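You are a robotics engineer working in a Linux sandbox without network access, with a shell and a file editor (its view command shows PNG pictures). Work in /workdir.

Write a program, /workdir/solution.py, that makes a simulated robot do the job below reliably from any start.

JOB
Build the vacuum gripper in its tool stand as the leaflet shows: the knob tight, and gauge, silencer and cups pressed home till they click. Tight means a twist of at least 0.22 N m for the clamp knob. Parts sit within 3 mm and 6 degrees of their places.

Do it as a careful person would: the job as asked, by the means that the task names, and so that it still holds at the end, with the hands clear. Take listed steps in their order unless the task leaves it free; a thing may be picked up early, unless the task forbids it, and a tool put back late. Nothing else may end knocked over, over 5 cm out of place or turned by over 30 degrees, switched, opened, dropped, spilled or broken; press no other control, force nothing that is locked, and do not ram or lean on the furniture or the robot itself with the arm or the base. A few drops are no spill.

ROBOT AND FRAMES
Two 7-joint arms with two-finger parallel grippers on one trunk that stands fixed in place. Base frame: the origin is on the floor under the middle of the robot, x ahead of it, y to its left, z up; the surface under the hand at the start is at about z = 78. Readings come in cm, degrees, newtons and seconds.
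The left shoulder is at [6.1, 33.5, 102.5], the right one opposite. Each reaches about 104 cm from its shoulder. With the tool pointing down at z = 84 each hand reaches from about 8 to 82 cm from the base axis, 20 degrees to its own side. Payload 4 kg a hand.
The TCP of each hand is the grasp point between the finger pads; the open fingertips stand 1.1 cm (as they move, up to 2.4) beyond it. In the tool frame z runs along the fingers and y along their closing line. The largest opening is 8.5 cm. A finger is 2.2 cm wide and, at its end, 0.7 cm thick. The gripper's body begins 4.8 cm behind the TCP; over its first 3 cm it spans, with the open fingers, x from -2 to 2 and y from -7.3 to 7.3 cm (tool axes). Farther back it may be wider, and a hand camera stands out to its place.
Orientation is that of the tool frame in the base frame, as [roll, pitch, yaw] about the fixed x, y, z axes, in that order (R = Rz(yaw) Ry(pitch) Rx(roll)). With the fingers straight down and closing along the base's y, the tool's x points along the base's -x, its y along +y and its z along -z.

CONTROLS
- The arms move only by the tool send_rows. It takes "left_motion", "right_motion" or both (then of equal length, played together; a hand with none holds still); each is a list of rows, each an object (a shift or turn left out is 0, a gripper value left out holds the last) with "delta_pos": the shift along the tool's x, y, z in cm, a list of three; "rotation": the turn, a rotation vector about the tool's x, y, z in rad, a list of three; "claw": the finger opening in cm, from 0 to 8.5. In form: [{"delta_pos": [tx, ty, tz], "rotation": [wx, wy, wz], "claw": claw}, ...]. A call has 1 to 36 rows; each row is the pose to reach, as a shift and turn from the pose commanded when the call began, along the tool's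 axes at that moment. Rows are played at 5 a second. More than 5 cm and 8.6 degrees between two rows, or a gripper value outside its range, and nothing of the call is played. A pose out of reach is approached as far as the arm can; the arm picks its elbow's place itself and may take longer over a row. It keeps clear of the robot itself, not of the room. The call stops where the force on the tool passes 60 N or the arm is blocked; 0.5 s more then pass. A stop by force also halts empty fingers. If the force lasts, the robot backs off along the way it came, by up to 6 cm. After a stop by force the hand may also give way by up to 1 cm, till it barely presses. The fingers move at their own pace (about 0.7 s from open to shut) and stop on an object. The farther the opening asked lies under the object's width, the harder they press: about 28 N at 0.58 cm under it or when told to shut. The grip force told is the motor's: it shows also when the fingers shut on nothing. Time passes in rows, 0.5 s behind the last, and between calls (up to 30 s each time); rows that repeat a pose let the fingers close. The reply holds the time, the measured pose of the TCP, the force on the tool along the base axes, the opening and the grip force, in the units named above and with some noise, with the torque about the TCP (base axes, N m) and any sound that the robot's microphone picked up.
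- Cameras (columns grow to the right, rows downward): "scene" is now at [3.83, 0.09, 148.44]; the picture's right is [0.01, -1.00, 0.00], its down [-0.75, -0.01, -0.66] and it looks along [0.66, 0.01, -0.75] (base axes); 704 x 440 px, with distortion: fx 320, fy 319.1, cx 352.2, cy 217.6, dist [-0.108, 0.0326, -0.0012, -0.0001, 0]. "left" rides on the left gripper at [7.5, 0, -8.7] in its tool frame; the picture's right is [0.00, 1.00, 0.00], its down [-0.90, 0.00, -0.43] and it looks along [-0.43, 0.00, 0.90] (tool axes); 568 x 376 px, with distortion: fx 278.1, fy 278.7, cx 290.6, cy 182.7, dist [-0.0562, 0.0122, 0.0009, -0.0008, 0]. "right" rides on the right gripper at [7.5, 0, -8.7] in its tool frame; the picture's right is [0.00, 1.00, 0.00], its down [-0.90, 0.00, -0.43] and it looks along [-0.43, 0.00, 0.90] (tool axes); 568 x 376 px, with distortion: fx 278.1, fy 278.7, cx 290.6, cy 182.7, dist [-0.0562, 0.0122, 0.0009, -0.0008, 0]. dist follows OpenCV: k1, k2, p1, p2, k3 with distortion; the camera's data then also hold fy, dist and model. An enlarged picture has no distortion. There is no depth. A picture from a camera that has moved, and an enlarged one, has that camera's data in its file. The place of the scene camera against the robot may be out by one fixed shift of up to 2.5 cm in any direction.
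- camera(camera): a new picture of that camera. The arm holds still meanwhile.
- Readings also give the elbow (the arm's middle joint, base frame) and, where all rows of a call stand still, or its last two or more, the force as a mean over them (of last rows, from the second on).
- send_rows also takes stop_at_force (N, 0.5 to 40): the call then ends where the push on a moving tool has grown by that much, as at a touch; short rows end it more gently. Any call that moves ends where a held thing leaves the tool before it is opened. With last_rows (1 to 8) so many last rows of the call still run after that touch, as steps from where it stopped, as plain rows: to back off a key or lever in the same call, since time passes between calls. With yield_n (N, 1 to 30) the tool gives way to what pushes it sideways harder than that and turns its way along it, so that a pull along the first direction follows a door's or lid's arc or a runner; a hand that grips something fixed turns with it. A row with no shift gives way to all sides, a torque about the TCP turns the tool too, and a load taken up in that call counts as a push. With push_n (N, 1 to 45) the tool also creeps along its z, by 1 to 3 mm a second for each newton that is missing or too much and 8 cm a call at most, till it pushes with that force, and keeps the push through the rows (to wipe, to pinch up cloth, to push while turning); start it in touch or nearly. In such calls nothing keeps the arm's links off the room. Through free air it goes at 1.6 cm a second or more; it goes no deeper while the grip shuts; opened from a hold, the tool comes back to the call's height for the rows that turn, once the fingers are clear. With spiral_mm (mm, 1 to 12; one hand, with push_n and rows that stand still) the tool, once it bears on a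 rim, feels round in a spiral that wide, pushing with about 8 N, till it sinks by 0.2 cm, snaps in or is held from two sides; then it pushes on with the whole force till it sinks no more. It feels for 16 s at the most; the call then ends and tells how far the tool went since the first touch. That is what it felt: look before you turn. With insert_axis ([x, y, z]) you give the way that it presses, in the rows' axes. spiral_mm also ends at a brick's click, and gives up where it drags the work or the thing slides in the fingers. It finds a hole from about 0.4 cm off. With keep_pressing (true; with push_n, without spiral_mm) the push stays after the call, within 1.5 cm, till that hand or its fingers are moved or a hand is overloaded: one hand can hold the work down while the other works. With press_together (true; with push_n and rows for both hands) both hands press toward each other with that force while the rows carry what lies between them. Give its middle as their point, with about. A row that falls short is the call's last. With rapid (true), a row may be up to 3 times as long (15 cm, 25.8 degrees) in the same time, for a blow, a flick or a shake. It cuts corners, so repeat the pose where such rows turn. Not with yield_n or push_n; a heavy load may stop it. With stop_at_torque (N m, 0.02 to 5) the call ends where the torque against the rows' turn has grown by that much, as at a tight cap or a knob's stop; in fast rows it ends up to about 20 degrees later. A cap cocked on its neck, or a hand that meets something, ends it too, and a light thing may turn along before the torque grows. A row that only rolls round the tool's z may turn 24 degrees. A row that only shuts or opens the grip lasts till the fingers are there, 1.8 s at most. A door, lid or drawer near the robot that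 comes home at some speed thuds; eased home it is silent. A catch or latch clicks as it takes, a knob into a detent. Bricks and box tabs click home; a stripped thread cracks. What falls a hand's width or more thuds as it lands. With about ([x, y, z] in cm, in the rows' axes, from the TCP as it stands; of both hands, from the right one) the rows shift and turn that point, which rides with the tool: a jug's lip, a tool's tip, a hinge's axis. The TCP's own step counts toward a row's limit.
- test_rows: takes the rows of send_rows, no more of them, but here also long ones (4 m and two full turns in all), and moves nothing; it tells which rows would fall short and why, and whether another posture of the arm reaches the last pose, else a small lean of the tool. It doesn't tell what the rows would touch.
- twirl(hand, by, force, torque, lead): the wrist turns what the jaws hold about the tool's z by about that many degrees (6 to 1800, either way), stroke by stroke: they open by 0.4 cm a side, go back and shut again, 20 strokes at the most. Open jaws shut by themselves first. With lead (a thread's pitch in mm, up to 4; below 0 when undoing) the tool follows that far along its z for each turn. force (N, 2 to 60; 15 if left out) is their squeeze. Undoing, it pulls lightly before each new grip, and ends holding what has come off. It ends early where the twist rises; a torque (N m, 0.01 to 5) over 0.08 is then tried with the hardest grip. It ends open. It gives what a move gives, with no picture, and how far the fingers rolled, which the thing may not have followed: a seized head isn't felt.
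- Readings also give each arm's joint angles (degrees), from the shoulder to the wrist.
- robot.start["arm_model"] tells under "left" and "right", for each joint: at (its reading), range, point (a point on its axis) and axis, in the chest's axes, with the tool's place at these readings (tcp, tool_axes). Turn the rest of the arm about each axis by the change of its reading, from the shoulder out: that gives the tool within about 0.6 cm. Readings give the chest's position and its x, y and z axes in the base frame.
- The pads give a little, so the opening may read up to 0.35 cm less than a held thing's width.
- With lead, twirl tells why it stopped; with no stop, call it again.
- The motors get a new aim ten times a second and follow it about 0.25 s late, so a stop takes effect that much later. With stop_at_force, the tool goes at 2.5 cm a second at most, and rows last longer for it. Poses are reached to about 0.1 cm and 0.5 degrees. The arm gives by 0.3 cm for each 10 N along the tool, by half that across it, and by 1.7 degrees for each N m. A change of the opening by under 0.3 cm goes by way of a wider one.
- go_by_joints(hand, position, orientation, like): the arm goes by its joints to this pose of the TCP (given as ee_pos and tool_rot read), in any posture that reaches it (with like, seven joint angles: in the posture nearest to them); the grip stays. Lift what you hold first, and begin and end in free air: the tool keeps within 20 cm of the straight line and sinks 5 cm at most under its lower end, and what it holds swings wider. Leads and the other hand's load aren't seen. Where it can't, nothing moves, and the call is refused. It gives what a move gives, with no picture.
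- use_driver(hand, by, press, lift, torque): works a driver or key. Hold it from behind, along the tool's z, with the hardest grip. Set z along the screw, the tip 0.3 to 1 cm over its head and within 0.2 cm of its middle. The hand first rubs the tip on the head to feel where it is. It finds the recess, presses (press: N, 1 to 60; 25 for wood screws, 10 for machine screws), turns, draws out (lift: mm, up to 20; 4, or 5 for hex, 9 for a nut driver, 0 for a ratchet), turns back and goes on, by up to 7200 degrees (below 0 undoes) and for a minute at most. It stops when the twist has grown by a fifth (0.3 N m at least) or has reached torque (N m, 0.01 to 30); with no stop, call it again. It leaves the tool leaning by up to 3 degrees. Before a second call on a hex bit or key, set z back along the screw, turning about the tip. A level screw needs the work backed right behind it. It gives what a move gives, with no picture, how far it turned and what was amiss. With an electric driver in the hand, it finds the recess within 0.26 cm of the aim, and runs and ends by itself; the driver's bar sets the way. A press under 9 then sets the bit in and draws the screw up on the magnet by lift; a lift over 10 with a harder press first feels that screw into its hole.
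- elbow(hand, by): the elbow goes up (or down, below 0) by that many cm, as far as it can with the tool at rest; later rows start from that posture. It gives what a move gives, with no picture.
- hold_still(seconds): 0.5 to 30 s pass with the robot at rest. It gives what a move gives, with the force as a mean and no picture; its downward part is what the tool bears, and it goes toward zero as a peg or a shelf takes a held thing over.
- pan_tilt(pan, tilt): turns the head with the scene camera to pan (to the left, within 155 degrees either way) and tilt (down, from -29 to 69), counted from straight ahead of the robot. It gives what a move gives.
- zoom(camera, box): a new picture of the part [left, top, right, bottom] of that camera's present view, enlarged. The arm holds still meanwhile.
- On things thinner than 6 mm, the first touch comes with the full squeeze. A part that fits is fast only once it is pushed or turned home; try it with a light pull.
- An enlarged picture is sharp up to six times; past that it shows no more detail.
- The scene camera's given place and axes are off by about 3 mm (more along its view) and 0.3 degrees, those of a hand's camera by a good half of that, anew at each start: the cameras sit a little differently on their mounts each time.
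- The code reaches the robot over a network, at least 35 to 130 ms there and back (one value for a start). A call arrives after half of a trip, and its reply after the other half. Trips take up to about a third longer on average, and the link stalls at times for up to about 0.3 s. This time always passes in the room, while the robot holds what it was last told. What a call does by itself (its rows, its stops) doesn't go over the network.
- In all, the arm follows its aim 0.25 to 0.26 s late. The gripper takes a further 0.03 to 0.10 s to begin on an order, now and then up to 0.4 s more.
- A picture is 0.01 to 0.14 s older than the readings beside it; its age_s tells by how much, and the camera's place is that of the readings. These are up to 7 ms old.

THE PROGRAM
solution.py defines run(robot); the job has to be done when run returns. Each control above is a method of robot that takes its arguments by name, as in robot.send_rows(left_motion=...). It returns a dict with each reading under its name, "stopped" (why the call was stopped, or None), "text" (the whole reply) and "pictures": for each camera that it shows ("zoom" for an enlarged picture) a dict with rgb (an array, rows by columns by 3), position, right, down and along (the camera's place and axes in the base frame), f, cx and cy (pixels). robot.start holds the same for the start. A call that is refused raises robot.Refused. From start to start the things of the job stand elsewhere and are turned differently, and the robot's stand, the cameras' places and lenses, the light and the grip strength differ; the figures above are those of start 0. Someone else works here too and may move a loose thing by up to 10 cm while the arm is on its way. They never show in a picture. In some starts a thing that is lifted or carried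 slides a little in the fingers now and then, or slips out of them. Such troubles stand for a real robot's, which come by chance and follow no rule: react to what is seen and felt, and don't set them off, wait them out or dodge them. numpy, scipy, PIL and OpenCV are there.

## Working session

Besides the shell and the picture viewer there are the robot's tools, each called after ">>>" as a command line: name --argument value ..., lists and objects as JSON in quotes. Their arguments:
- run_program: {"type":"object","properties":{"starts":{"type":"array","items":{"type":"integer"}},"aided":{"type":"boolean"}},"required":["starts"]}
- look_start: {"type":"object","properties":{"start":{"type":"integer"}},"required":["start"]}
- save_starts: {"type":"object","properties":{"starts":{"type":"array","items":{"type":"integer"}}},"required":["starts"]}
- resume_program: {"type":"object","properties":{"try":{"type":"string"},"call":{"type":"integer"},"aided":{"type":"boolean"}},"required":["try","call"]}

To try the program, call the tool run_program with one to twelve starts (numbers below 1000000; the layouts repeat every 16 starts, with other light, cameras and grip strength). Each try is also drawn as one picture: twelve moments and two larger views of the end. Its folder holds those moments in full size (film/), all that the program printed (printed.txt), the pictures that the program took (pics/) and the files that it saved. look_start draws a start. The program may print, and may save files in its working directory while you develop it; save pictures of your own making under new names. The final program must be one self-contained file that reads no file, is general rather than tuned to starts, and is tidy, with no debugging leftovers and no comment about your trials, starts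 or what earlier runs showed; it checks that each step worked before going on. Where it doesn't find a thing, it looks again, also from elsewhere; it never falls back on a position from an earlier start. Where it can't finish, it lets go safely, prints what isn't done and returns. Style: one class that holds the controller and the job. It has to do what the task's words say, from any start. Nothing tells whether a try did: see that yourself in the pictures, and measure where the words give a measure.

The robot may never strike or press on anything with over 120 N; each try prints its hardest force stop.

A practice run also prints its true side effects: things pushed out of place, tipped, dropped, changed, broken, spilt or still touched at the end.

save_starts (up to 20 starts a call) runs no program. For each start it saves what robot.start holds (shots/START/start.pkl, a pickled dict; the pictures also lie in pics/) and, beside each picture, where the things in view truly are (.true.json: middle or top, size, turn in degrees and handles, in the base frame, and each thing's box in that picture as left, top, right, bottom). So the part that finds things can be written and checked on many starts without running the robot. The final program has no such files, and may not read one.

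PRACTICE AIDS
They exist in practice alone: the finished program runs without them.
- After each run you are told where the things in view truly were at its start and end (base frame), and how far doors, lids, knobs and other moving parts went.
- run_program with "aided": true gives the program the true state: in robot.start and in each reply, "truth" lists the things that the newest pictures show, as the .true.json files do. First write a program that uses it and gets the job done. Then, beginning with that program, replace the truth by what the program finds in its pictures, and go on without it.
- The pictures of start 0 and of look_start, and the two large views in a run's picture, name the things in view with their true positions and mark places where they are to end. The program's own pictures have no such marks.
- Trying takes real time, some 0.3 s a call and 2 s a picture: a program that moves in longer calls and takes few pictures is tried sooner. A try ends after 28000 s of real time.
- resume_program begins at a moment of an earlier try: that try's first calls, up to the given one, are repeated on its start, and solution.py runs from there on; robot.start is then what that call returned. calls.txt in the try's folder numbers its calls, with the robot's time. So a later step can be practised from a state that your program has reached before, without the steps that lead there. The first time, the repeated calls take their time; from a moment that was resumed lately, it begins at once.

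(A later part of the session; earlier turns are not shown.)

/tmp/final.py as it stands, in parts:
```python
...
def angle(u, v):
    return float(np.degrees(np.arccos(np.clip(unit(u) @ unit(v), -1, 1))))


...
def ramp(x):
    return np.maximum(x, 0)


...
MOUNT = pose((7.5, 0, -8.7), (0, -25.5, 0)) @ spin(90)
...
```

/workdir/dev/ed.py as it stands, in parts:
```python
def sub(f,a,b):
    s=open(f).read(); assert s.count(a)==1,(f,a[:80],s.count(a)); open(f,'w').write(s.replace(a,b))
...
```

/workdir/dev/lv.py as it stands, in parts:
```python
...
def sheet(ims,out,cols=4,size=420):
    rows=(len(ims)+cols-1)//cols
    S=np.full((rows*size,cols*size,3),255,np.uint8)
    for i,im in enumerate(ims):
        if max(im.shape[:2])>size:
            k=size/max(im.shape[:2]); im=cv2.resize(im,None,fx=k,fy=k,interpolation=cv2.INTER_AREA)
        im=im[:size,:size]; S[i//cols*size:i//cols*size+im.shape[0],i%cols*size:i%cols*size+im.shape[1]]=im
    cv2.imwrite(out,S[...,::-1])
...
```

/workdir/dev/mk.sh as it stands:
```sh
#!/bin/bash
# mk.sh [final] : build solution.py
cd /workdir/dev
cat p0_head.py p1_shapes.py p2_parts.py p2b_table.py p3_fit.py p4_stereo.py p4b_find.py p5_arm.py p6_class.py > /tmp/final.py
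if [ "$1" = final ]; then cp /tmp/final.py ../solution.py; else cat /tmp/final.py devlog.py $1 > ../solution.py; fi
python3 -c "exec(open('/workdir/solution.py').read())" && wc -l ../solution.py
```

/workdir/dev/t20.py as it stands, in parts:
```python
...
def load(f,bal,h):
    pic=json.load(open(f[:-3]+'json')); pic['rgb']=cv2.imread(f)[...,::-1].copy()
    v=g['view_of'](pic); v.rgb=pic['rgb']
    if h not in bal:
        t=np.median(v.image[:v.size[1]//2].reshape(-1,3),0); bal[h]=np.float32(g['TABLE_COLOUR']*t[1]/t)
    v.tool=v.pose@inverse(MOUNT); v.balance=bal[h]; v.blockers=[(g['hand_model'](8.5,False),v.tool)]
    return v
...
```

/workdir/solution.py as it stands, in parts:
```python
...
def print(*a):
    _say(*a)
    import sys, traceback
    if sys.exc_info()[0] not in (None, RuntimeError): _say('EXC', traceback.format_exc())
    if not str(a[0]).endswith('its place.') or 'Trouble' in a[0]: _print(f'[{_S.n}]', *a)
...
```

```bash
cd /workdir/dev; cat p2b_table.py; cat p5_arm.py
```

```text
ANY_TURN = tuple(range(0, 360, 15))


def hold(at, width, depth, spins=ANY_TURN, cost=0, final=True, aside=0, rock=0, roll=0):
    """A way to grip a part: the point between the pads, the width there, how far the fingertips go past
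    the point, the directions of the closing line, how far the point is off the pads' middle, how far the
    part can rock from pad to pad, and how far the hand is rolled from its top to its side. With a hold that
    is not final the part is only moved."""
    return Bag(at=at, width=width, depth=depth, spins=spins, cost=cost, final=final, aside=aside, rock=rock, roll=roll)


def bar_holds(places):
    flat = [hold((x, 0, 0.9), 2.2, 0.7, (0, 180), 0.8 * abs(x)) for x in places]
    return flat + [hold((x, 0, 3.0), 0.84, 1.0, (90, 270), 8, final=False) for x in (-7.2, 7.2)]


BLOCK_HOLDS = [hold((x, 0, z), 3.4, depth, (0, 180), cost + 1.5 * abs(x))
               for z, depth, cost in ((1.5, 1.0, 0), (1.9, 0.5, 6)) for x in (0, -3, 3)]
BLOCK_HOLDS += [hold((x, y, 1.2), 2.4, 0.7, (0, 180), 6, final=False, roll=-90 * y) for x in (-3, 3) for y in (-1, 1)]
KNOB_HOLDS = [hold((0, 0, 1.2), 3.4, 0.6), hold((0, 0, 1.5), 3.4, 0.3, cost=6)]
SLEEVE_HOLDS = [hold((0, 0, 1.0), 1.8, 0.6), hold((0, 0, 1.4), 1.8, 0.2, cost=6),
                *[hold((0, 0, 1.0), 1.8, 0.6, cost=4, aside=aside) for aside in (-0.65, 0.65)]]
CUP_HOLDS = [hold((0, 0, 2.4), 3.25, 1.3, rock=5), hold((0, 0, 2.4), 3.25, 0.5, cost=6, rock=5)]


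def part_of(kind, name, colour, holds=(), seats=(), entry=0.0, turns=ANY_TURN, facings=(), tips=(), rights=0,
            clicks=False):
    """seats: host and pose on it; entry: how far above its seat the part first meets the host; turns: the
    turns at which it fits; facings: the turns to tell apart; tips: how it can lie other than upright;
    rights: a tilt from which it falls back onto its foot."""
    spots = np.vstack([points for coat, points in MODELS[kind].coats if coat == colour])
    return Bag(kind=kind, name=name, colour=colour, model=MODELS[kind], spots=spots, holds=holds, seats=seats,
               entry=entry, turns=turns, facings=facings, rests=((0, 0, 0), *tips), rights=rights, clicks=clicks)


def on_nipples(z):
    return [(arm, pose((x, 0, z))) for arm in ('black', 'orange') for x in (-7.2, 7.2)]


STAND = part_of('stand', 'tool stand', 'dark', facings=(0, 180))
LEAFLET = (
    part_of('flange', 'tool flange', 'steel', [hold((0, 0, 3.8), 0.8, 1.0)], [('stand', pose((0, 0, 0.8)))],
            0.8, (0, 180), range(0, 180, 4), [(0, 115, 0)], rights=20),
    part_of('block', 'ejector block', 'blue', BLOCK_HOLDS, [('flange', pose((0, 0, 1.4)))],
            5.4, (0,), (0, 180), [(90, 0, 0)], rights=42),
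    part_of('black', 'black cross arm', 'dark', bar_holds((-1.3, 1.3, -2.8, 2.8, -4.3, 4.3)),
            [('block', pose((0, 0, 2.4), (0, 0, 45)))], 3.0, (0, 180), tips=[(90, 0, 0)]),
    part_of('orange', 'orange cross arm', 'orange', bar_holds((-2.8, 2.8, -4.3, 4.3)),
            [('black', spin(90))], 3.0, (0, 180), tips=[(90, 0, 0)]),
    part_of('knob', 'clamp knob', 'red', KNOB_HOLDS, [('flange', pose((0, 0, 5.2)))],
            1.6, tips=[(0, 90, 0), (0, 180, 0)]),
    part_of('gauge', 'vacuum gauge', 'white', [hold((0, 0, 3.3), 3.2, 0.7)], [('block', pose((-5.6, 0, 1.4)))],
            1.0, facings=range(0, 360, 2), tips=[(0, 65, 0), (0, 83, 0), (0, 180, 0)], clicks=True),
    part_of('silencer', 'silencer', 'brass', [hold((0, 0, 2.9), 1.72, 1.0)], [('block', pose((5.6, 0, 1.4)))],
            1.0, facings=range(0, 60, 5), tips=[(0, 90, 0)], clicks=True),
    part_of('sleeve', 'spacer sleeve', 'brass', SLEEVE_HOLDS, on_nipples(1.4), 2.8, tips=[(0, 90, 0)]),
    part_of('cup', 'suction cup', 'green', CUP_HOLDS, on_nipples(3.2),
            1.0, tips=[(0, 80, 0), (0, 180, 0)], clicks=True),
)
THREAD_LEAD, THREAD_TRAVEL, TIGHT = 1.25, 0.8, 0.34  # mm a turn, cm, N m
TRAY_HALF, TRAY_WALL, TRAY_FLOOR, TRAY_HEIGHT = np.array([13.87, 11.62]), 0.34, 0.4, 1.4


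# ----------------------------------------------------------------------------------------- arms

DOWN = np.diag([-1.0, 1.0, -1.0, 1.0])
SIDE = {'left': 1, 'right': -1}
UPPER_ARM, FOREARM, WRIST = 42.1, 31.5, 31.0
LONGEST_SPAN, MOST_BEND, LEAST_DROOP = 72.7, 112, 16
MOST_ACROSS = 24  # how far a hand may go past the robot's middle while the other one is parked
PLAY = 0.9  # how much wider than a part the fingers are opened


def hand_pose(at, yaw, lean=(0, 0, 0)):
    """A tool pose from its place, its yaw when pointing down (0: camera toward the robot) and its lean."""
    return pose(at, lean) @ spin(yaw) @ DOWN


def hand_terms(tool):
    """The reverse of hand_pose, as one vector: place, yaw, lean."""
    lean = swing(-UP, tool[:3, 2])
    return np.r_[tool[:3, 3], heading(inverse(lean) @ tool @ DOWN), turn_of(lean)]


def between(a, b, step=4.5, laps=0):
    """Poses from a (left out) to b; laps adds so many whole turns of the wrist."""
    start, change = hand_terms(a), hand_terms(b) - hand_terms(a)
    change[3] = wrap(change[3]) + 360 * laps
    lean = np.linalg.norm(change[4:])
    count = int(max(np.linalg.norm(change[:3]) / step, np.hypot(abs(change[3]) + 0.45 * lean, lean) / 7.9)) + 1
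    return [hand_pose(t[:3], t[3], t[4:]) for t in start + np.outer(np.arange(1, count + 1) / count, change)]


def rows_of(origin, poses):
    """The poses as rows for the robot, with turns that go on past half a circle."""
    rows, last = [], np.zeros(3)
    for step in inverse(origin) @ np.array(poses):
        turn = turn_of(step)
        last = min((turn, turn - 360 * unit(turn)), key=lambda t: np.linalg.norm(t - last))
        rows.append({'delta_pos': step[:3, 3].tolist(), 'rotation': np.radians(last).tolist()})
    return rows


def bearing(hand, at):
    """The direction of the point as seen from the hand's shoulder."""
    return float(np.degrees(np.arctan2(at[1] - hand.shoulder[1], at[0] - hand.shoulder[0])))


def posture(hand, tools):
    """The arm for these tool poses with its elbow at the highest: the span from shoulder to wrist, the
    normal of the arm's plane, the wrist's bend, the part of it in that plane, and the last joint's angle."""
    tools = np.asarray(tools)
    axis, across = tools[..., :3, 2], tools[..., :3, 1]
    wrist = tools[..., :3, 3] - WRIST * axis - hand.shoulder
    span, normal = np.linalg.norm(wrist, axis=-1), unit(np.cross(UP, wrist))
    cosine = np.clip((span ** 2 + FOREARM ** 2 - UPPER_ARM ** 2) / (2 * span * FOREARM), -1, 1)[..., None]
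    forearm = unit(wrist) * cosine + np.cross(normal, unit(wrist)) * np.sqrt(1 - cosine ** 2)
    hinge = np.cross(forearm, axis)
    roll = np.arctan2(SIDE[hand.name] * (np.cross(hinge, across) * axis).sum(-1), (hinge * across).sum(-1))
    return Bag(span=span, normal=normal, bend=np.degrees(np.arccos((forearm * axis).sum(-1).clip(-1, 1))),
               droop=np.degrees(np.arcsin((hinge * normal).sum(-1).clip(-1, 1))), roll=wrap(np.degrees(roll) + 180))


def within_reach(hand, tool, pivot=None):
    """The tool pose, leaned about the pivot as far as the arm's length and the wrist's range ask."""
    pivot = pose(tool[:3, 3] if pivot is None else pivot)
    inward = pivot @ pose(turn=-0.5 * unit(np.cross(UP, pivot[:3, 3] - hand.shoulder))) @ inverse(pivot)
    for _ in range(100):
        arm = posture(hand, tool)
        if arm.span > LONGEST_SPAN or arm.bend > MOST_BEND:
            tool = inward @ tool
        elif arm.droop < LEAST_DROOP:
            tool = inverse(inward) @ tool
        else:
            break
    return tool


def gap(model, place, points, limit):
    """How far the nearest of the points is from the model, up to the limit."""
    box = carry(place, model.corners)
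    near = points[((points > box.min(0) - limit) & (points < box.max(0) + limit)).all(1)]
    return distance(model, carry(inverse(place), near)).min(initial=limit)


def strain(hand, tools, rise):
    """How awkward these tool poses are for the arm; infinite unless it can also lift the tool by rise."""
    arm, wrists = posture(hand, tools), tools[..., :3, 3] - WRIST * tools[..., :3, 2]
    lean = np.degrees(np.arccos(np.clip(-tools[..., 2, 2], -1, 1)))
    across = np.maximum(-SIDE[hand.name] * tools[..., 1, 3], -SIDE[hand.name] * wrists[..., 1])
    cost = (0.1 * lean + 0.004 * lean ** 2 + 0.7 * ramp(arm.span - 69) + 0.08 * ramp(np.abs(arm.roll) - 120)
            + 0.2 * ramp(arm.bend - 94) + 0.3 * ramp(32 - arm.droop) + 0.5 * ramp(across - 14))
    span = np.linalg.norm(wrists + rise * UP - hand.shoulder, axis=-1)
    possible = (span < LONGEST_SPAN) & (arm.bend < MOST_BEND) & (arm.droop > LEAST_DROOP) & (across < MOST_ACROSS)
    return np.where(possible & (np.abs(arm.roll) < 158) & (lean < 56), cost, np.inf)


def raised(tool, width, level):
    """The tool pose, moved along its pads as far as it takes to keep the fingertips above the level."""
    tips = carry(tool, corners((-1.12, 1.12), (-width / 2 - 1.2, width / 2 + 1.2), (fingertip(width),)))
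    up = UP - tool[2, 1] * tool[:3, 1]
    return shifted(tool, ramp(level + 0.2 - tips[:, 2].min()) * up / max(up[2], 0.3))


def grasps(thing):
    """All the ways to take the thing where it lies: the tool's pose, the thing's pose in the tool once the
    fingers are shut, the hold and a cost. On flat faces the fingers may come down a little askew. On a
    round thing that lies on its side they should close level, and well below its thickest part."""
    found, support = [], carry(thing.pose, thing.model.corners)[:, 2].min()
    tilt = tilt_of(thing.pose)
    downhill = np.degrees(np.arctan2(thing.pose[2, 1], thing.pose[2, 0])) if tilt > 20 else 0
    for way in thing.part.holds:
        is_round, tips = way.spins is ANY_TURN, corners((-1.12, 1.12), (0,), (fingertip(way.width),))
        for pitch in range(-175, 180, 5):
            if abs(abs(pitch) - abs(tilt - abs(way.roll))) > 56:
                continue
            own = pose(way.at, (0, pitch, 0)) @ DOWN @ pose((way.aside, 0, way.depth - fingertip(way.width)))
            own = raised(own, way.width, 0) if abs(pitch) < 60 else own
            for turn in way.spins:
                about = pose(way.at, (way.roll, 0, 0)) @ spin(turn + downhill * is_round) @ inverse(pose(way.at))
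                for roll in (0, -5, 5, -10, 10) if way.final and not is_round else (0,):
                    askew = pose(way.at) @ pose(turn=(roll, 0, 0)) @ inverse(pose(way.at))
                    tool = raised(thing.pose @ askew @ about @ own, way.width, support)
                    grip = inverse(tool) @ thing.pose @ askew
                    cost = way.cost + 0.7 * abs(roll)
                    if is_round and 45 < tilt < 135:
                        bite = carry(thing.pose, way.at)[2] - carry(tool, tips)[:, 2].min()
                        cost += 200 * ramp(0.4 - bite) + 25 * abs(tool[2, 1])
                    found.append(Bag(thing=thing, hold=way, tool=tool, grip=grip, cost=cost, crowding=None))
    return found
```

```bash
cd /workdir/dev; cat ed.py; cat t27.py; grep -n "^MOUNT" -A2 p*.py; grep -n "def tilt_of" -A3 p*.py;  grep -n "def unit" -A3 p*.py; ls cache
```

```text
def sub(f,a,b):
    s=open(f).read(); assert s.count(a)==1,(f,a[:80],s.count(a)); open(f,'w').write(s.replace(a,b))
def cut(f,a,b,new):
    """replace from marker a up to (not including) marker b"""
    s=open(f).read(); assert s.count(a)==1,(f,a,s.count(a)); i=s.index(a); j=s.index(b,i+1) if b else len(s); open(f,'w').write(s[:i]+new+s[j:])
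"""offline planner on cached surveys: whole sequence"""
import os; os.environ['OMP_NUM_THREADS']='1'
from lv import *
import time
g=final(); globals().update(g)
np.set_printoptions(suppress=True,precision=1)
PARTS={p.kind:p for p in (STAND,)+LEAFLET}
def builder(run):
    d=pickle.load(open(f'cache/{run}.pkl','rb')); st=pickle.load(open('../runs/'+run+'/log.pkl','rb'))[0]
    b=GripperBuilder(Bag(start=st)); b.roughness=lambda p:0; b.floor=d['floor']; b.clutter=d['clutter']; b.trays=trays_among(b.clutter[:,:3],b.floor)
    b.things=[thing_of(PARTS[k],p,s) for k,p,s in d['things'] if s>0.95]
    for t in b.things:
        if t.part is STAND: b.built['stand']=t; t.seat=True
        elif tilt_of(t.pose)<3: t.pose=upright(t.pose,b.floor+0.4*any(off_rim(y,t.pose[None,:3,3])[0]<0 for y in b.trays))
    for h in b.hands: h.parked=True
    return b
def step(b,p,things=None):
    o=b.plan(things or b.loose(p),b.hands)
    for h in b.hands: h.parked=h is not o.hand
    th=o.take.thing; lean=lambda T: round(angle(T[:3,2],-UP))
    th.pose=o.goal.pose
    if o.goal.seat: th.fast=True; th.pose=b.seat_pose(o.goal.seat); th.seat=o.goal.seat; o.goal.seat.thing=th; b.built[p.kind]=th
    else: th.moves+=1
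    return f"{p.kind[:3]}{o.hand.name[0].upper()}{o.cost:.0f}/{lean(o.take.tool)}"+('' if o.goal.seat else '*')+(f'h{[h is o.take.hold for h in p.holds].index(True)}' if o.take.hold.cost>3.5 else '')
def one(run):
    b=builder(run); out=[]; t0=time.time(); worst=0
    for p in LEAFLET:
        while b.open_seats(p):
            t=time.time()
            try: out.append(step(b,p))
            except Exception as e: out.append('FAIL '+p.kind); return run,out
            worst=max(worst,time.time()-t)
    return run,out+[f'{time.time()-t0:.0f}s {worst:.1f}']
if __name__=='__main__':
    from multiprocessing import Pool
    with Pool(2) as p:
        for n,o in p.imap(one,[f[6:-4] for f in sorted(glob.glob('cache/*.pkl'))]): print(int(n[9:])%16,*o,flush=True)
p2_parts.py:3:MOUNT = pose((7.5, 0, -8.7), (0, -25.5, 0)) @ spin(90)
p2_parts.py-4-
p2_parts.py-5-
p0_head.py:73:def tilt_of(a):
p0_head.py-74-    return angle(a[:3, 2], UP)
p0_head.py-75-
p0_head.py-76-
p0_head.py:47:def unit(v):
p0_head.py-48-    return v / np.maximum(np.linalg.norm(v, axis=-1, keepdims=True), 1e-9)
p0_head.py-49-
p0_head.py-50-
018_start101.pkl
018_start105.pkl
018_start110.pkl
018_start97.pkl
019_start124.pkl
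020_start128.pkl
020_start130.pkl
020_start131.pkl
020_start132.pkl
021_start134.pkl
021_start135.pkl
021_start138.pkl
022_start150.pkl
022_start151.pkl
022_start152.pkl
022_start154.pkl
023_start153.pkl
023_start155.pkl
023_start157.pkl
023_start158.pkl
closeups.pk
state179.pk
```

```bash
cd /workdir/dev; mkdir -p old/ctx11a; cp p*.py old/ctx11a/; time python3 t27.py > /tmp/before.txt; python3 - <<'E'
from ed import *
sub('p5_arm.py','''round thing that lies on its side they should close level, and well below its thickest part."""''',
'''round thing that lies on its side they should close level, and well below its thickest part. A thing
    that can rock should not face the camera, which could not tell its tilt then."""''')
sub('p5_arm.py','''                    cost = way.cost + 0.7 * abs(roll)
''','''                    cost = way.cost + 0.7 * abs(roll) + 0.1 * way.rock * ramp(30 - angle(grip[:3, 2], MOUNT[:3, 3]))
''')
E
./mk.sh; time python3 t27.py > /tmp/after.txt; for f in before after; do echo $f; awk '{printf "%s", $1; for(i=2;i<=NF;i++) if($i ~ /^cup|FAIL/) printf " %s",$i; print " ",$(NF-1),$NF}' /tmp/$f.txt; done
```

```text
1942 ../solution.py
Still running in the background as job /tmp/bash_jobs.1000/24ab2a9ab73a (pid 11772).
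real	7m46.686s
user	14m20.515s
sys	0m2.772s
```

```bash
cat /tmp/bash_jobs.1000/24ab2a9ab73a/stdout
```

```text
1942 ../solution.py
before
5 cupR1/0 cupR1/0 cupR4/10 cupR9/0h1  33s 8.7
9 FAIL  FAIL silencer
14 cupL0/0 cupR4/0 cupR7/15 cupL10/0h1  142s 35.8
1 cupR0/0 cupR0/0 cupR1/0 cupR8/10  42s 8.3
12 cupR4/5 cupR9/15 cupL10/15 cupL15/10h1  69s 18.2
0 cupR0/0 cupR0/0 cupR9/10h1 cupR12/15  55s 13.0
2 cupR0/0 cupL3/0 cupL5/10 cupL9/10  31s 8.0
3 cupR0/0 cupR5/5 cupR7/0h1 cupR9/15  43s 9.3
4 cupR0/0 cupR0/0 cupR3/10 cupR10/15  45s 10.5
6 cupR1/0 cupR3/0 cupR3/5 cupR9/15  27s 6.0
7 cupR0/0 cupR0/0 cupR1/0 cupR6/10  37s 9.0
10 cupR1/0 cupR3/10 cupL6/5 cupR10/15  27s 6.7
6 cupR1/0 cupR2/0 cupR2/5 cupR10/20  32s 7.8
7 cupR0/0 cupR0/0 cupR1/0 cupR8/15  24s 4.8
8 cupR0/0 cupR0/0 cupR3/10 cupR8/0h1  27s 6.5
10 cupR1/0 cupR3/10 cupL6/5 cupR12/20  27s 7.5
9 FAIL  FAIL silencer
11 cupR0/0 cupR1/0 cupR7/0h1 cupR10/5h1  61s 28.2
13 FAIL  FAIL gauge
14 cupL0/0 cupR4/0 cupR9/15 cupL10/0h1  111s 26.2
after
5 cupR1/0 cupR1/0 cupR4/10 cupR9/0h1  30s 7.6
9 FAIL  FAIL silencer
14 cupL0/0 cupR4/0 cupR8/10 cupL10/0h1  134s 33.7
1 cupR0/0 cupR0/0 cupR1/0 cupR8/10  43s 9.5
12 cupR4/5 cupR11/15 cupL12/15 cupL15/10h1  61s 20.5
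0 cupR0/0 cupR0/0 cupR9/10h1 cupR12/15  49s 12.0
2 cupR0/0 cupL3/0 cupL5/10 cupL10/10  28s 6.4
3 cupR0/0 cupR5/5 cupR7/0h1 cupR10/10  47s 9.1
4 cupR0/0 cupR0/0 cupR3/10 cupR12/15  51s 12.5
6 cupR1/0 cupR3/0 cupR3/5 cupR11/10  44s 10.8
7 cupR0/0 cupR0/0 cupR1/0 cupR6/10  54s 12.4
10 cupR1/0 cupR3/10 cupL6/5 cupR13/15  46s 12.5
6 cupR1/0 cupR2/0 cupR2/5 cupR11/20  46s 9.5
7 cupR0/0 cupR0/0 cupR1/0 cupR8/10  41s 8.7
8 cupR0/0 cupR0/0 cupR3/10 cupR8/5h1  48s 10.3
10 cupR1/0 cupR3/10 cupL6/5 cupR14/15  50s 12.7
9 FAIL  FAIL silencer
11 cupR0/0 cupR1/0 cupR7/0h1 cupR10/5h1  84s 43.8
13 FAIL  FAIL gauge
14 cupL0/0 cupR4/0 cupR3/0 cupR10/10  173s 39.7
```

```bash
cd /workdir/dev
python3 - <<'E'
import pickle
for r in ('018_start105','023_start153','023_start157'):
    d=pickle.load(open(f'cache/{r}.pkl','rb')); print(r,[(k,round(s,2)) for k,p,s in d['things'] if k in('gauge','silencer')])
E
./mk.sh final; awk 'length>120' ../solution.py | wc -l
python3 - <<'E'
import ast,re,collections
src=open('/workdir/solution.py').read(); t=ast.parse(src)
names=collections.Counter(re.findall(r'[A-Za-z_]\w*',src))
defs=[n.name for n in ast.walk(t) if isinstance(n,(ast.FunctionDef,ast.ClassDef))]
tops=[x.id for n in t.body if isinstance(n,ast.Assign) for tg in n.targets for x in ast.walk(tg) if isinstance(x,ast.Name)]
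print('unused',[n for n in defs+tops if names[n]<2])
print('imports',[ast.unparse(n) for n in t.body if isinstance(n,(ast.Import,ast.ImportFrom))])
print('classes',[n.name for n in ast.walk(t) if isinstance(n,ast.ClassDef)])
for f in ast.walk(t):
    if isinstance(f,ast.FunctionDef):
        st={x.id for x in ast.walk(f) if isinstance(x,ast.Name) and isinstance(x.ctx,ast.Store)}|{a.arg for a in f.args.args}
        ld={x.id for x in ast.walk(f) if isinstance(x,ast.Name) and isinstance(x.ctx,ast.Load)}
        if st-ld-{'_','self'}: print('unused local',f.name,st-ld-{'_','self'})
E
grep -nE "open\(|pickle|print\(|truth|start[0-9]|trial|batch|TODO|debug" ../solution.py; grep -n "#" ../solution.py | cut -c1-170; sed -n 1,30p ../solution.py
```

```text
018_start105 [('gauge', np.float64(1.62))]
023_start153 [('gauge', np.float64(1.59))]
023_start157 [('silencer', np.float64(1.44))]
1869 ../solution.py
0
unused ['__init__']
imports ['from functools import lru_cache', 'from types import SimpleNamespace as Bag', 'import cv2', 'import numpy as np', 'from scipy.optimize import least_squares', 'from scipy.spatial import ConvexHull, cKDTree', 'from scipy.spatial.transform import Rotation']
classes ['GripperBuilder']
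879:    """Measures a part that may lie in any way about the heap, by ever finer trials; gives the pose and the
1434:                print('The tool stand has been moved.')
1759:                print(f'The {part.name} is in its place.')
1845:            print(f'Trouble: {error}.')
1865:        print(f'Not done: {", ".join(missing)}.' if missing else 'The vacuum gripper is built.')
16:# --------------------------------------------------------------------------------------- poses
86:# -------------------------------------------------------------------------------------- shapes
219:# --------------------------------------------------------------------------------------- parts
362:THREAD_LEAD, THREAD_TRAVEL, TIGHT = 1.25, 0.8, 0.34  # mm a turn, cm, N m
366:# ------------------------------------------------------------------------------------ pictures
607:# Ranges of hue, saturation and brightness, for a picture in which the table looks like TABLE_COLOUR.
892:# ----------------------------------------------------------------------------------------- arms
898:MOST_ACROSS = 24  # how far a hand may go past the robot's middle while the other one is parked
899:PLAY = 0.9  # how much wider than a part the fingers are opened
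1022:# ------------------------------------------------------------------------------------- the job
1024:LEVEL_SLACK = (0.1, 0.1, 0.002, 0.01, 0.01, 1)  # how far a built part may be off its last measured pose
1025:TALL = 12  # what stands higher above the table than this is no part of the job
1026:SURE, FAINT = 1.0, 0.68  # a sighting's score above which it is seldom false, and below which it is seldom true
1027:# Where the table is looked over; for a further search also with what turn of the hand and least score.
1052:        self.clutter = np.zeros((0, 6))  # raised points of no known thing, each with the line that it was seen along
1063:    # ---- readings and moves
1133:    # ---- travel
1216:    # ---- looking
1496:    # ---- planning
1626:    # ---- handling
"""Builds the vacuum gripper in its tool stand, step by step as the leaflet shows.

Lengths are in cm, angles in degrees, and poses are 4 x 4 matrices. Every part has a small solid
model. The models serve to find the parts in the hand cameras' pictures, to measure them to a
fraction of a millimetre, and to keep the hands clear of them.
"""
from functools import lru_cache
from types import SimpleNamespace as Bag

import cv2
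import numpy as np
from scipy.optimize import least_squares
from scipy.spatial import ConvexHull, cKDTree
from scipy.spatial.transform import Rotation

# --------------------------------------------------------------------------------------- poses

UP = np.array([0.0, 0.0, 1.0])


def pose(shift=(0, 0, 0), turn=(0, 0, 0)):
    """The pose with this shift and this rotation vector."""
    out = np.eye(4)
    out[:3, :3] = cv2.Rodrigues(np.radians(np.asarray(turn, float)))[0]
    out[:3, 3] = shift
    return out


def inverse(a):
    return np.linalg.inv(a)
```

```bash
cd /workdir/dev; sed -n 876,884p ../solution.py; python3 - <<'E'
from ed import *
sub('p4b_find.py','by ever finer trials;','in ever finer steps;')
E
./mk.sh final; awk 'length>120' ../solution.py | wc -l; md5sum ../solution.py; mkdir -p old/final1; cp p*.py ../solution.py old/final1/
```

```text
def tumbled(part, heap, views, blockers):
    """Measures a part that may lie in any way about the heap, by ever finer trials; gives the pose and the
    agreement."""
    model, chance, core = part.model, np.random.default_rng(0), pose(part.spots.mean(0))
    yaws, span, sway = ((-4, 0, 4), (3, 1.2, 1.2), (15, 5, 3)) if model.long else (range(0, 180, 30), 1.5, 15)
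    places = [heap @ spin(yaw) @ pose(turn=(roll, 0, 0)) @ inverse(core) for yaw in yaws for roll in range(0, 360, 30)]
    for scale in (1, 0.55, 0.3):
1869 ../solution.py
0
564bef4267aa6cd2338ca76a3cfbef06  ../solution.py
```

>>> run_program --starts '[256,257,258,259]'

```text
start 256: the program ran to its end; ended at 1048 s after 443 calls; force stops 0; side effects: none; picture: runs/035_start256/film.png
truly, at the start (base frame, cm): tool stand middle [67.0, -2.2, 78.8], turned -86.0 degrees; tool flange middle [77.9, 8.4, 81.4], turned -88.0 degrees; ejector block middle [58.8, 31.1, 79.9], turned -90.0 degrees; black cross arm middle [55.5, 10.1, 80.1], turned -4.0 degrees; orange cross arm middle [66.6, 26.5, 80.5], turned -90.0 degrees; spacer sleeve middle [73.5, -15.1, 78.9], turned 43.0 degrees; spacer sleeve middle [64.6, -23.1, 79.3], turned -20.0 degrees; spacer sleeve middle [56.3, -33.6, 79.3], turned -44.0 degrees; spacer sleeve middle [60.3, -39.1, 79.3], turned -24.0 degrees; clamp knob middle [79.0, -9.3, 78.9], turned 74.0 degrees; vacuum gauge middle [67.9, -41.8, 80.4], turned -14.0 degrees; bronze silencer middle [52.9, -27.4, 80.1], turned -94.0 degrees; suction cup middle [51.3, -10.6, 79.3], turned 97.0 degrees; suction cup middle [64.3, -17.9, 79.7], turned -109.0 degrees; suction cup middle [70.1, -33.1, 79.7], turned 115.0 degrees; suction cup middle [52.9, -40.9, 79.5], turned -136.0 degrees
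truly, at the end (base frame, cm): tool stand middle [67.0, -2.2, 78.8], turned -86.0 degrees; tool flange middle [67.0, -2.2, 82.2], turned -85.0 degrees; ejector block middle [67.0, -2.2, 81.7], turned -86.0 degrees; black cross arm middle [67.0, -2.2, 84.7], turned -40.0 degrees; orange cross arm middle [67.0, -2.2, 84.7], turned 49.0 degrees; spacer sleeve middle [71.7, 3.3, 84.9], turned -12.0 degrees; spacer sleeve middle [62.3, -7.6, 84.9], turned 180.0 degrees; spacer sleeve middle [72.4, -6.9, 84.9], turned -42.0 degrees; spacer sleeve middle [61.5, 2.5, 84.9], turned -81.0 degrees; clamp knob middle [67.0, -2.2, 84.9], turned 15.0 degrees; vacuum gauge middle [66.6, 3.4, 83.6], turned -88.0 degrees; bronze silencer middle [67.4, -7.7, 83.7], turned -70.0 degrees; suction cup middle [62.3, -7.7, 87.2], turned -94.0 degrees; suction cup middle [71.7, 3.3, 87.2], turned -165.0 degrees; suction cup middle [61.5, 2.5, 87.2], turned 46.0 degrees; suction cup middle [72.5, -6.9, 87.2], turned -151.0 degrees
The tool flange is in its place.
The ejector block is in its place.
Trouble: the hand was stopped above the black cross arm.
The black cross arm is in its place.
The orange cross arm is in its place.
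The clamp knob is in its place.
The vacuum gauge is in its place.
The silencer is in its place.
The spacer sleeve is in its place.
The spacer sleeve is in its place.
The spacer sleeve is in its place.
The spacer sleeve is in its place.
The suction cup is in its place.
The suction cup is in its place.
The suction cup is in its place.
The suction cup is in its place.
The vacuum gripper is built.

start 257: the program ran to its end; ended at 1028 s after 440 calls; force stops 0; side effects: none; picture: runs/035_start257/film.png
truly, at the start (base frame, cm): tool stand middle [56.6, -2.3, 78.8], turned -94.0 degrees; tool flange middle [68.8, 9.2, 81.4], turned -174.0 degrees; ejector block middle [47.6, 22.7, 79.9], turned -79.0 degrees; black cross arm middle [44.3, 11.1, 80.1], turned 179.0 degrees; orange cross arm middle [59.9, 23.5, 80.5], turned 134.0 degrees; spacer sleeve middle [66.2, -1.6, 78.9], turned 42.0 degrees; spacer sleeve middle [74.1, -13.0, 78.9], turned 124.0 degrees; spacer sleeve middle [47.9, -30.9, 79.3], turned -60.0 degrees; spacer sleeve middle [45.3, -41.7, 79.3], turned -151.0 degrees; clamp knob middle [41.3, -12.9, 78.9], turned -74.0 degrees; vacuum gauge middle [63.2, -31.8, 80.4], turned -24.0 degrees; bronze silencer middle [67.2, -5.7, 80.1], turned -106.0 degrees; suction cup middle [46.8, 5.3, 79.3], turned -162.0 degrees; suction cup middle [57.5, -32.5, 79.7], turned -8.0 degrees; suction cup middle [65.9, -15.4, 79.5], turned -48.0 degrees; suction cup middle [48.7, -22.7, 79.7], turned -87.0 degrees
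truly, at the end (base frame, cm): tool stand middle [56.6, -2.3, 78.8], turned -94.0 degrees; tool flange middle [56.7, -2.3, 82.2], turned -94.0 degrees; ejector block middle [56.6, -2.3, 81.7], turned -94.0 degrees; black cross arm middle [56.6, -2.3, 84.7], turned 131.0 degrees; orange cross arm middle [56.6, -2.3, 84.7], turned -139.0 degrees; spacer sleeve middle [62.1, 2.4, 84.9], turned -157.0 degrees; spacer sleeve middle [61.3, -7.7, 84.9], turned 135.0 degrees; spacer sleeve middle [51.1, -7.0, 84.9], turned -65.0 degrees; spacer sleeve middle [51.8, 3.2, 84.9], turned -63.0 degrees; clamp knob middle [56.7, -2.3, 84.9], turned 150.0 degrees; vacuum gauge middle [57.0, 3.3, 83.6], turned -93.0 degrees; bronze silencer middle [56.2, -7.9, 83.7], turned -168.0 degrees; suction cup middle [51.8, 3.1, 87.2], turned -45.0 degrees; suction cup middle [61.3, -7.7, 87.2], turned 33.0 degrees; suction cup middle [62.1, 2.4, 87.2], turned -143.0 degrees; suction cup middle [51.1, -7.0, 87.2], turned -61.0 degrees
The tool flange is in its place.
The ejector block is in its place.
The black cross arm is in its place.
The orange cross arm is in its place.
Trouble: the clamp knob was not gripped.
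The clamp knob is in its place.
The vacuum gauge is in its place.
The silencer is in its place.
The spacer sleeve is in its place.
The spacer sleeve is in its place.
The spacer sleeve is in its place.
The spacer sleeve is in its place.
The suction cup is in its place.
The suction cup is in its place.
The suction cup is in its place.
The suction cup is in its place.
The vacuum gripper is built.

start 258: the program ran to its end; ended at 994 s after 427 calls; force stops 0; side effects: none; picture: runs/035_start258/film.png
truly, at the start (base frame, cm): tool stand middle [66.3, 8.0, 78.8], turned -90.0 degrees; tool flange middle [55.1, 7.4, 81.4], turned -40.0 degrees; ejector block middle [58.8, 41.1, 79.9], turned -90.0 degrees; black cross arm middle [81.1, 28.3, 80.1], turned -75.0 degrees; orange cross arm middle [67.3, 25.8, 80.5], turned 4.0 degrees; spacer sleeve middle [77.0, 15.9, 78.9], turned -114.0 degrees; spacer sleeve middle [60.3, -22.2, 79.3], turned -71.0 degrees; spacer sleeve middle [57.9, -9.0, 79.3], turned 126.0 degrees; spacer sleeve middle [55.5, -30.8, 79.3], turned -174.0 degrees; clamp knob middle [56.2, -2.2, 78.9], turned 76.0 degrees; vacuum gauge middle [53.2, -18.2, 80.0], turned 129.0 degrees; bronze silencer middle [80.7, -0.7, 80.1], turned -61.0 degrees; suction cup middle [52.8, 16.1, 79.3], turned -67.0 degrees; suction cup middle [77.3, 9.2, 79.3], turned 109.0 degrees; suction cup middle [71.5, -23.7, 79.7], turned -105.0 degrees; suction cup middle [52.9, -11.2, 79.5], turned 176.0 degrees
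truly, at the end (base frame, cm): tool stand middle [66.3, 8.0, 78.8], turned -90.0 degrees; tool flange middle [66.3, 8.0, 82.2], turned 89.0 degrees; ejector block middle [66.3, 8.0, 81.7], turned -91.0 degrees; black cross arm middle [66.4, 8.0, 84.7], turned -45.0 degrees; orange cross arm middle [66.4, 8.0, 84.7], turned 44.0 degrees; spacer sleeve middle [61.3, 2.9, 84.9], turned -129.0 degrees; spacer sleeve middle [61.4, 13.1, 84.9], turned -146.0 degrees; spacer sleeve middle [71.6, 13.0, 84.9], turned -159.0 degrees; spacer sleeve middle [71.5, 2.9, 84.9], turned -144.0 degrees; clamp knob middle [66.3, 8.0, 84.9], turned -67.0 degrees; vacuum gauge middle [66.4, 13.6, 83.6], turned -91.0 degrees; suction cup middle [61.3, 13.1, 87.2], turned -83.0 degrees; suction cup middle [71.4, 2.8, 87.2], turned 123.0 degrees; suction cup middle [61.3, 2.9, 87.2], turned -165.0 degrees; suction cup middle [71.5, 13.0, 87.2], turned -125.0 degrees; orange wooden block middle [55.4, -44.6, 80.2], turned 0.0 degrees
The tool flange is in its place.
The ejector block is in its place.
The black cross arm is in its place.
The orange cross arm is in its place.
The clamp knob is in its place.
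The vacuum gauge is in its place.
The silencer is in its place.
The spacer sleeve is in its place.
The spacer sleeve is in its place.
The spacer sleeve is in its place.
The spacer sleeve is in its place.
The suction cup is in its place.
The suction cup is in its place.
The suction cup is in its place.
The suction cup is in its place.
The vacuum gripper is built.

start 259: the program ran to its end; ended at 1055 s after 440 calls; force stops 0; side effects: none; picture: runs/035_start259/film.png
truly, at the start (base frame, cm): tool stand middle [64.4, -2.7, 78.8], turned -99.0 degrees; tool flange middle [84.1, 25.9, 81.4], turned -23.0 degrees; ejector block middle [53.6, 32.7, 79.9], turned -99.0 degrees; black cross arm middle [68.3, 26.5, 80.5], turned -90.0 degrees; orange cross arm middle [61.6, 26.5, 80.5], turned -90.0 degrees; spacer sleeve middle [66.0, -31.8, 79.3], turned -30.0 degrees; spacer sleeve middle [50.8, 2.2, 78.9], turned -5.0 degrees; spacer sleeve middle [52.5, -25.3, 79.3], turned 47.0 degrees; spacer sleeve middle [55.7, -43.2, 79.3], turned -50.0 degrees; clamp knob middle [50.9, 7.5, 78.9], turned 146.0 degrees; vacuum gauge middle [71.2, -22.1, 80.4], turned -54.0 degrees; bronze silencer middle [65.4, -19.2, 80.5], turned 158.0 degrees; suction cup middle [71.1, -27.8, 79.7], turned -89.0 degrees; suction cup middle [50.5, -32.9, 79.7], turned 25.0 degrees; suction cup middle [59.6, -27.6, 79.7], turned -17.0 degrees; suction cup middle [66.2, -42.1, 79.7], turned 170.0 degrees
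truly, at the end (base frame, cm): tool stand middle [64.4, -2.7, 78.8], turned -99.0 degrees; tool flange middle [64.4, -2.7, 82.2], turned -100.0 degrees; ejector block middle [64.4, -2.7, 81.7], turned -100.0 degrees; black cross arm middle [64.4, -2.7, 84.7], turned 126.0 degrees; orange cross arm middle [64.4, -2.7, 84.7], turned -145.0 degrees; spacer sleeve middle [60.2, 3.1, 84.9], turned 98.0 degrees; spacer sleeve middle [58.5, -6.9, 84.9], turned -41.0 degrees; spacer sleeve middle [68.6, -8.6, 84.9], turned -4.0 degrees; spacer sleeve middle [70.3, 1.4, 84.9], turned 59.0 degrees; clamp knob middle [64.4, -2.7, 84.9], turned 152.0 degrees; vacuum gauge middle [65.3, 2.9, 83.6], turned -101.0 degrees; bronze silencer middle [63.4, -8.2, 83.7], turned -145.0 degrees; suction cup middle [70.3, 1.4, 87.2], turned -54.0 degrees; suction cup middle [68.6, -8.6, 87.2], turned 106.0 degrees; suction cup middle [60.2, 3.1, 87.2], turned -86.0 degrees; suction cup middle [58.5, -6.9, 87.2], turned -140.0 degrees
The tool flange is in its place.
The ejector block is in its place.
The black cross arm is in its place.
The orange cross arm is in its place.
The clamp knob is in its place.
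The vacuum gauge is in its place.
The silencer is in its place.
The spacer sleeve is in its place.
The spacer sleeve is in its place.
The spacer sleeve is in its place.
The spacer sleeve is in its place.
The suction cup is in its place.
The suction cup is in its place.
The suction cup is in its place.
The suction cup is in its place.
The vacuum gripper is built.
```

```bash
cd /workdir; md5sum solution.py dev/old/final1/solution.py; ls runs/035_start258 runs/035_start258/film; grep -n -i "snap\|click" runs/035_start258/calls.txt | head -20; tail -5 runs/035_start258/calls.txt | cut -c1-200
```

```text
564bef4267aa6cd2338ca76a3cfbef06  solution.py
564bef4267aa6cd2338ca76a3cfbef06  dev/old/final1/solution.py
runs/035_start258:
calls.txt
film
film.png
pics
printed.txt
solution.py

runs/035_start258/film:
00_0s.png
01_34s.png
02_63s.png
03_93s.png
04_138s.png
05_195s.png
06_258s.png
07_324s.png
08_500s.png
09_664s.png
10_830s.png
11_994s.png
423 987.3 s zoom
424 988.5 s send_rows
425 988.6 s zoom
426 989.6 s test_rows
427 993.9 s send_rows
```

View /workdir/runs/035_start258/film.png

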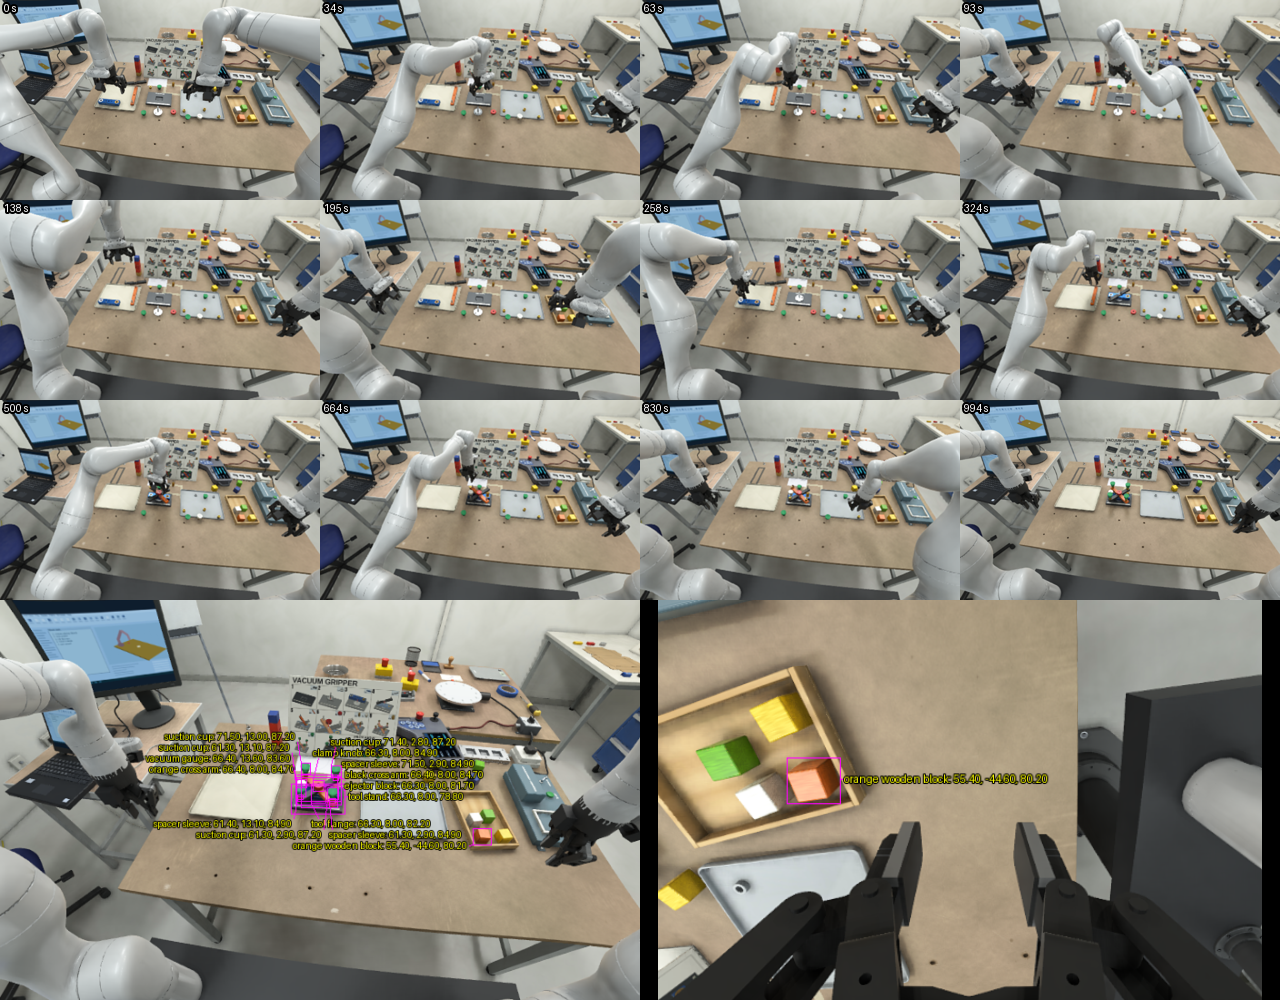

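```bash
cd /workdir/dev; cat > t67.py <<'E'
import sys,glob,os,cv2,numpy as np
from lv import sheet
run=sys.argv[1]; fs=sorted(glob.glob(f'/workdir/runs/{run}/pics/*_zoom.png'),key=lambda f:int(os.path.basename(f).split('_')[0]))
idx=[int(a) for a in sys.argv[2:]]
ims=[]
for i in idx:
    im=np.ascontiguousarray(cv2.imread(fs[i])[...,::-1]); cv2.putText(im,os.path.basename(fs[i])[:3],(5,25),0,0.8,(255,0,0),2); ims.append(im)
sheet(ims,'/tmp/s.png',3,420); S=cv2.imread('/tmp/s.png'); cv2.imwrite('/tmp/s.png',np.vstack([S[r*420:r*420+282] for r in range(len(S)//420)])); print(len(fs))
E
python3 t67.py 035_start258 -13 -12 -11 -8 -7 -6 -3 -2 -1
```

```text
106
```

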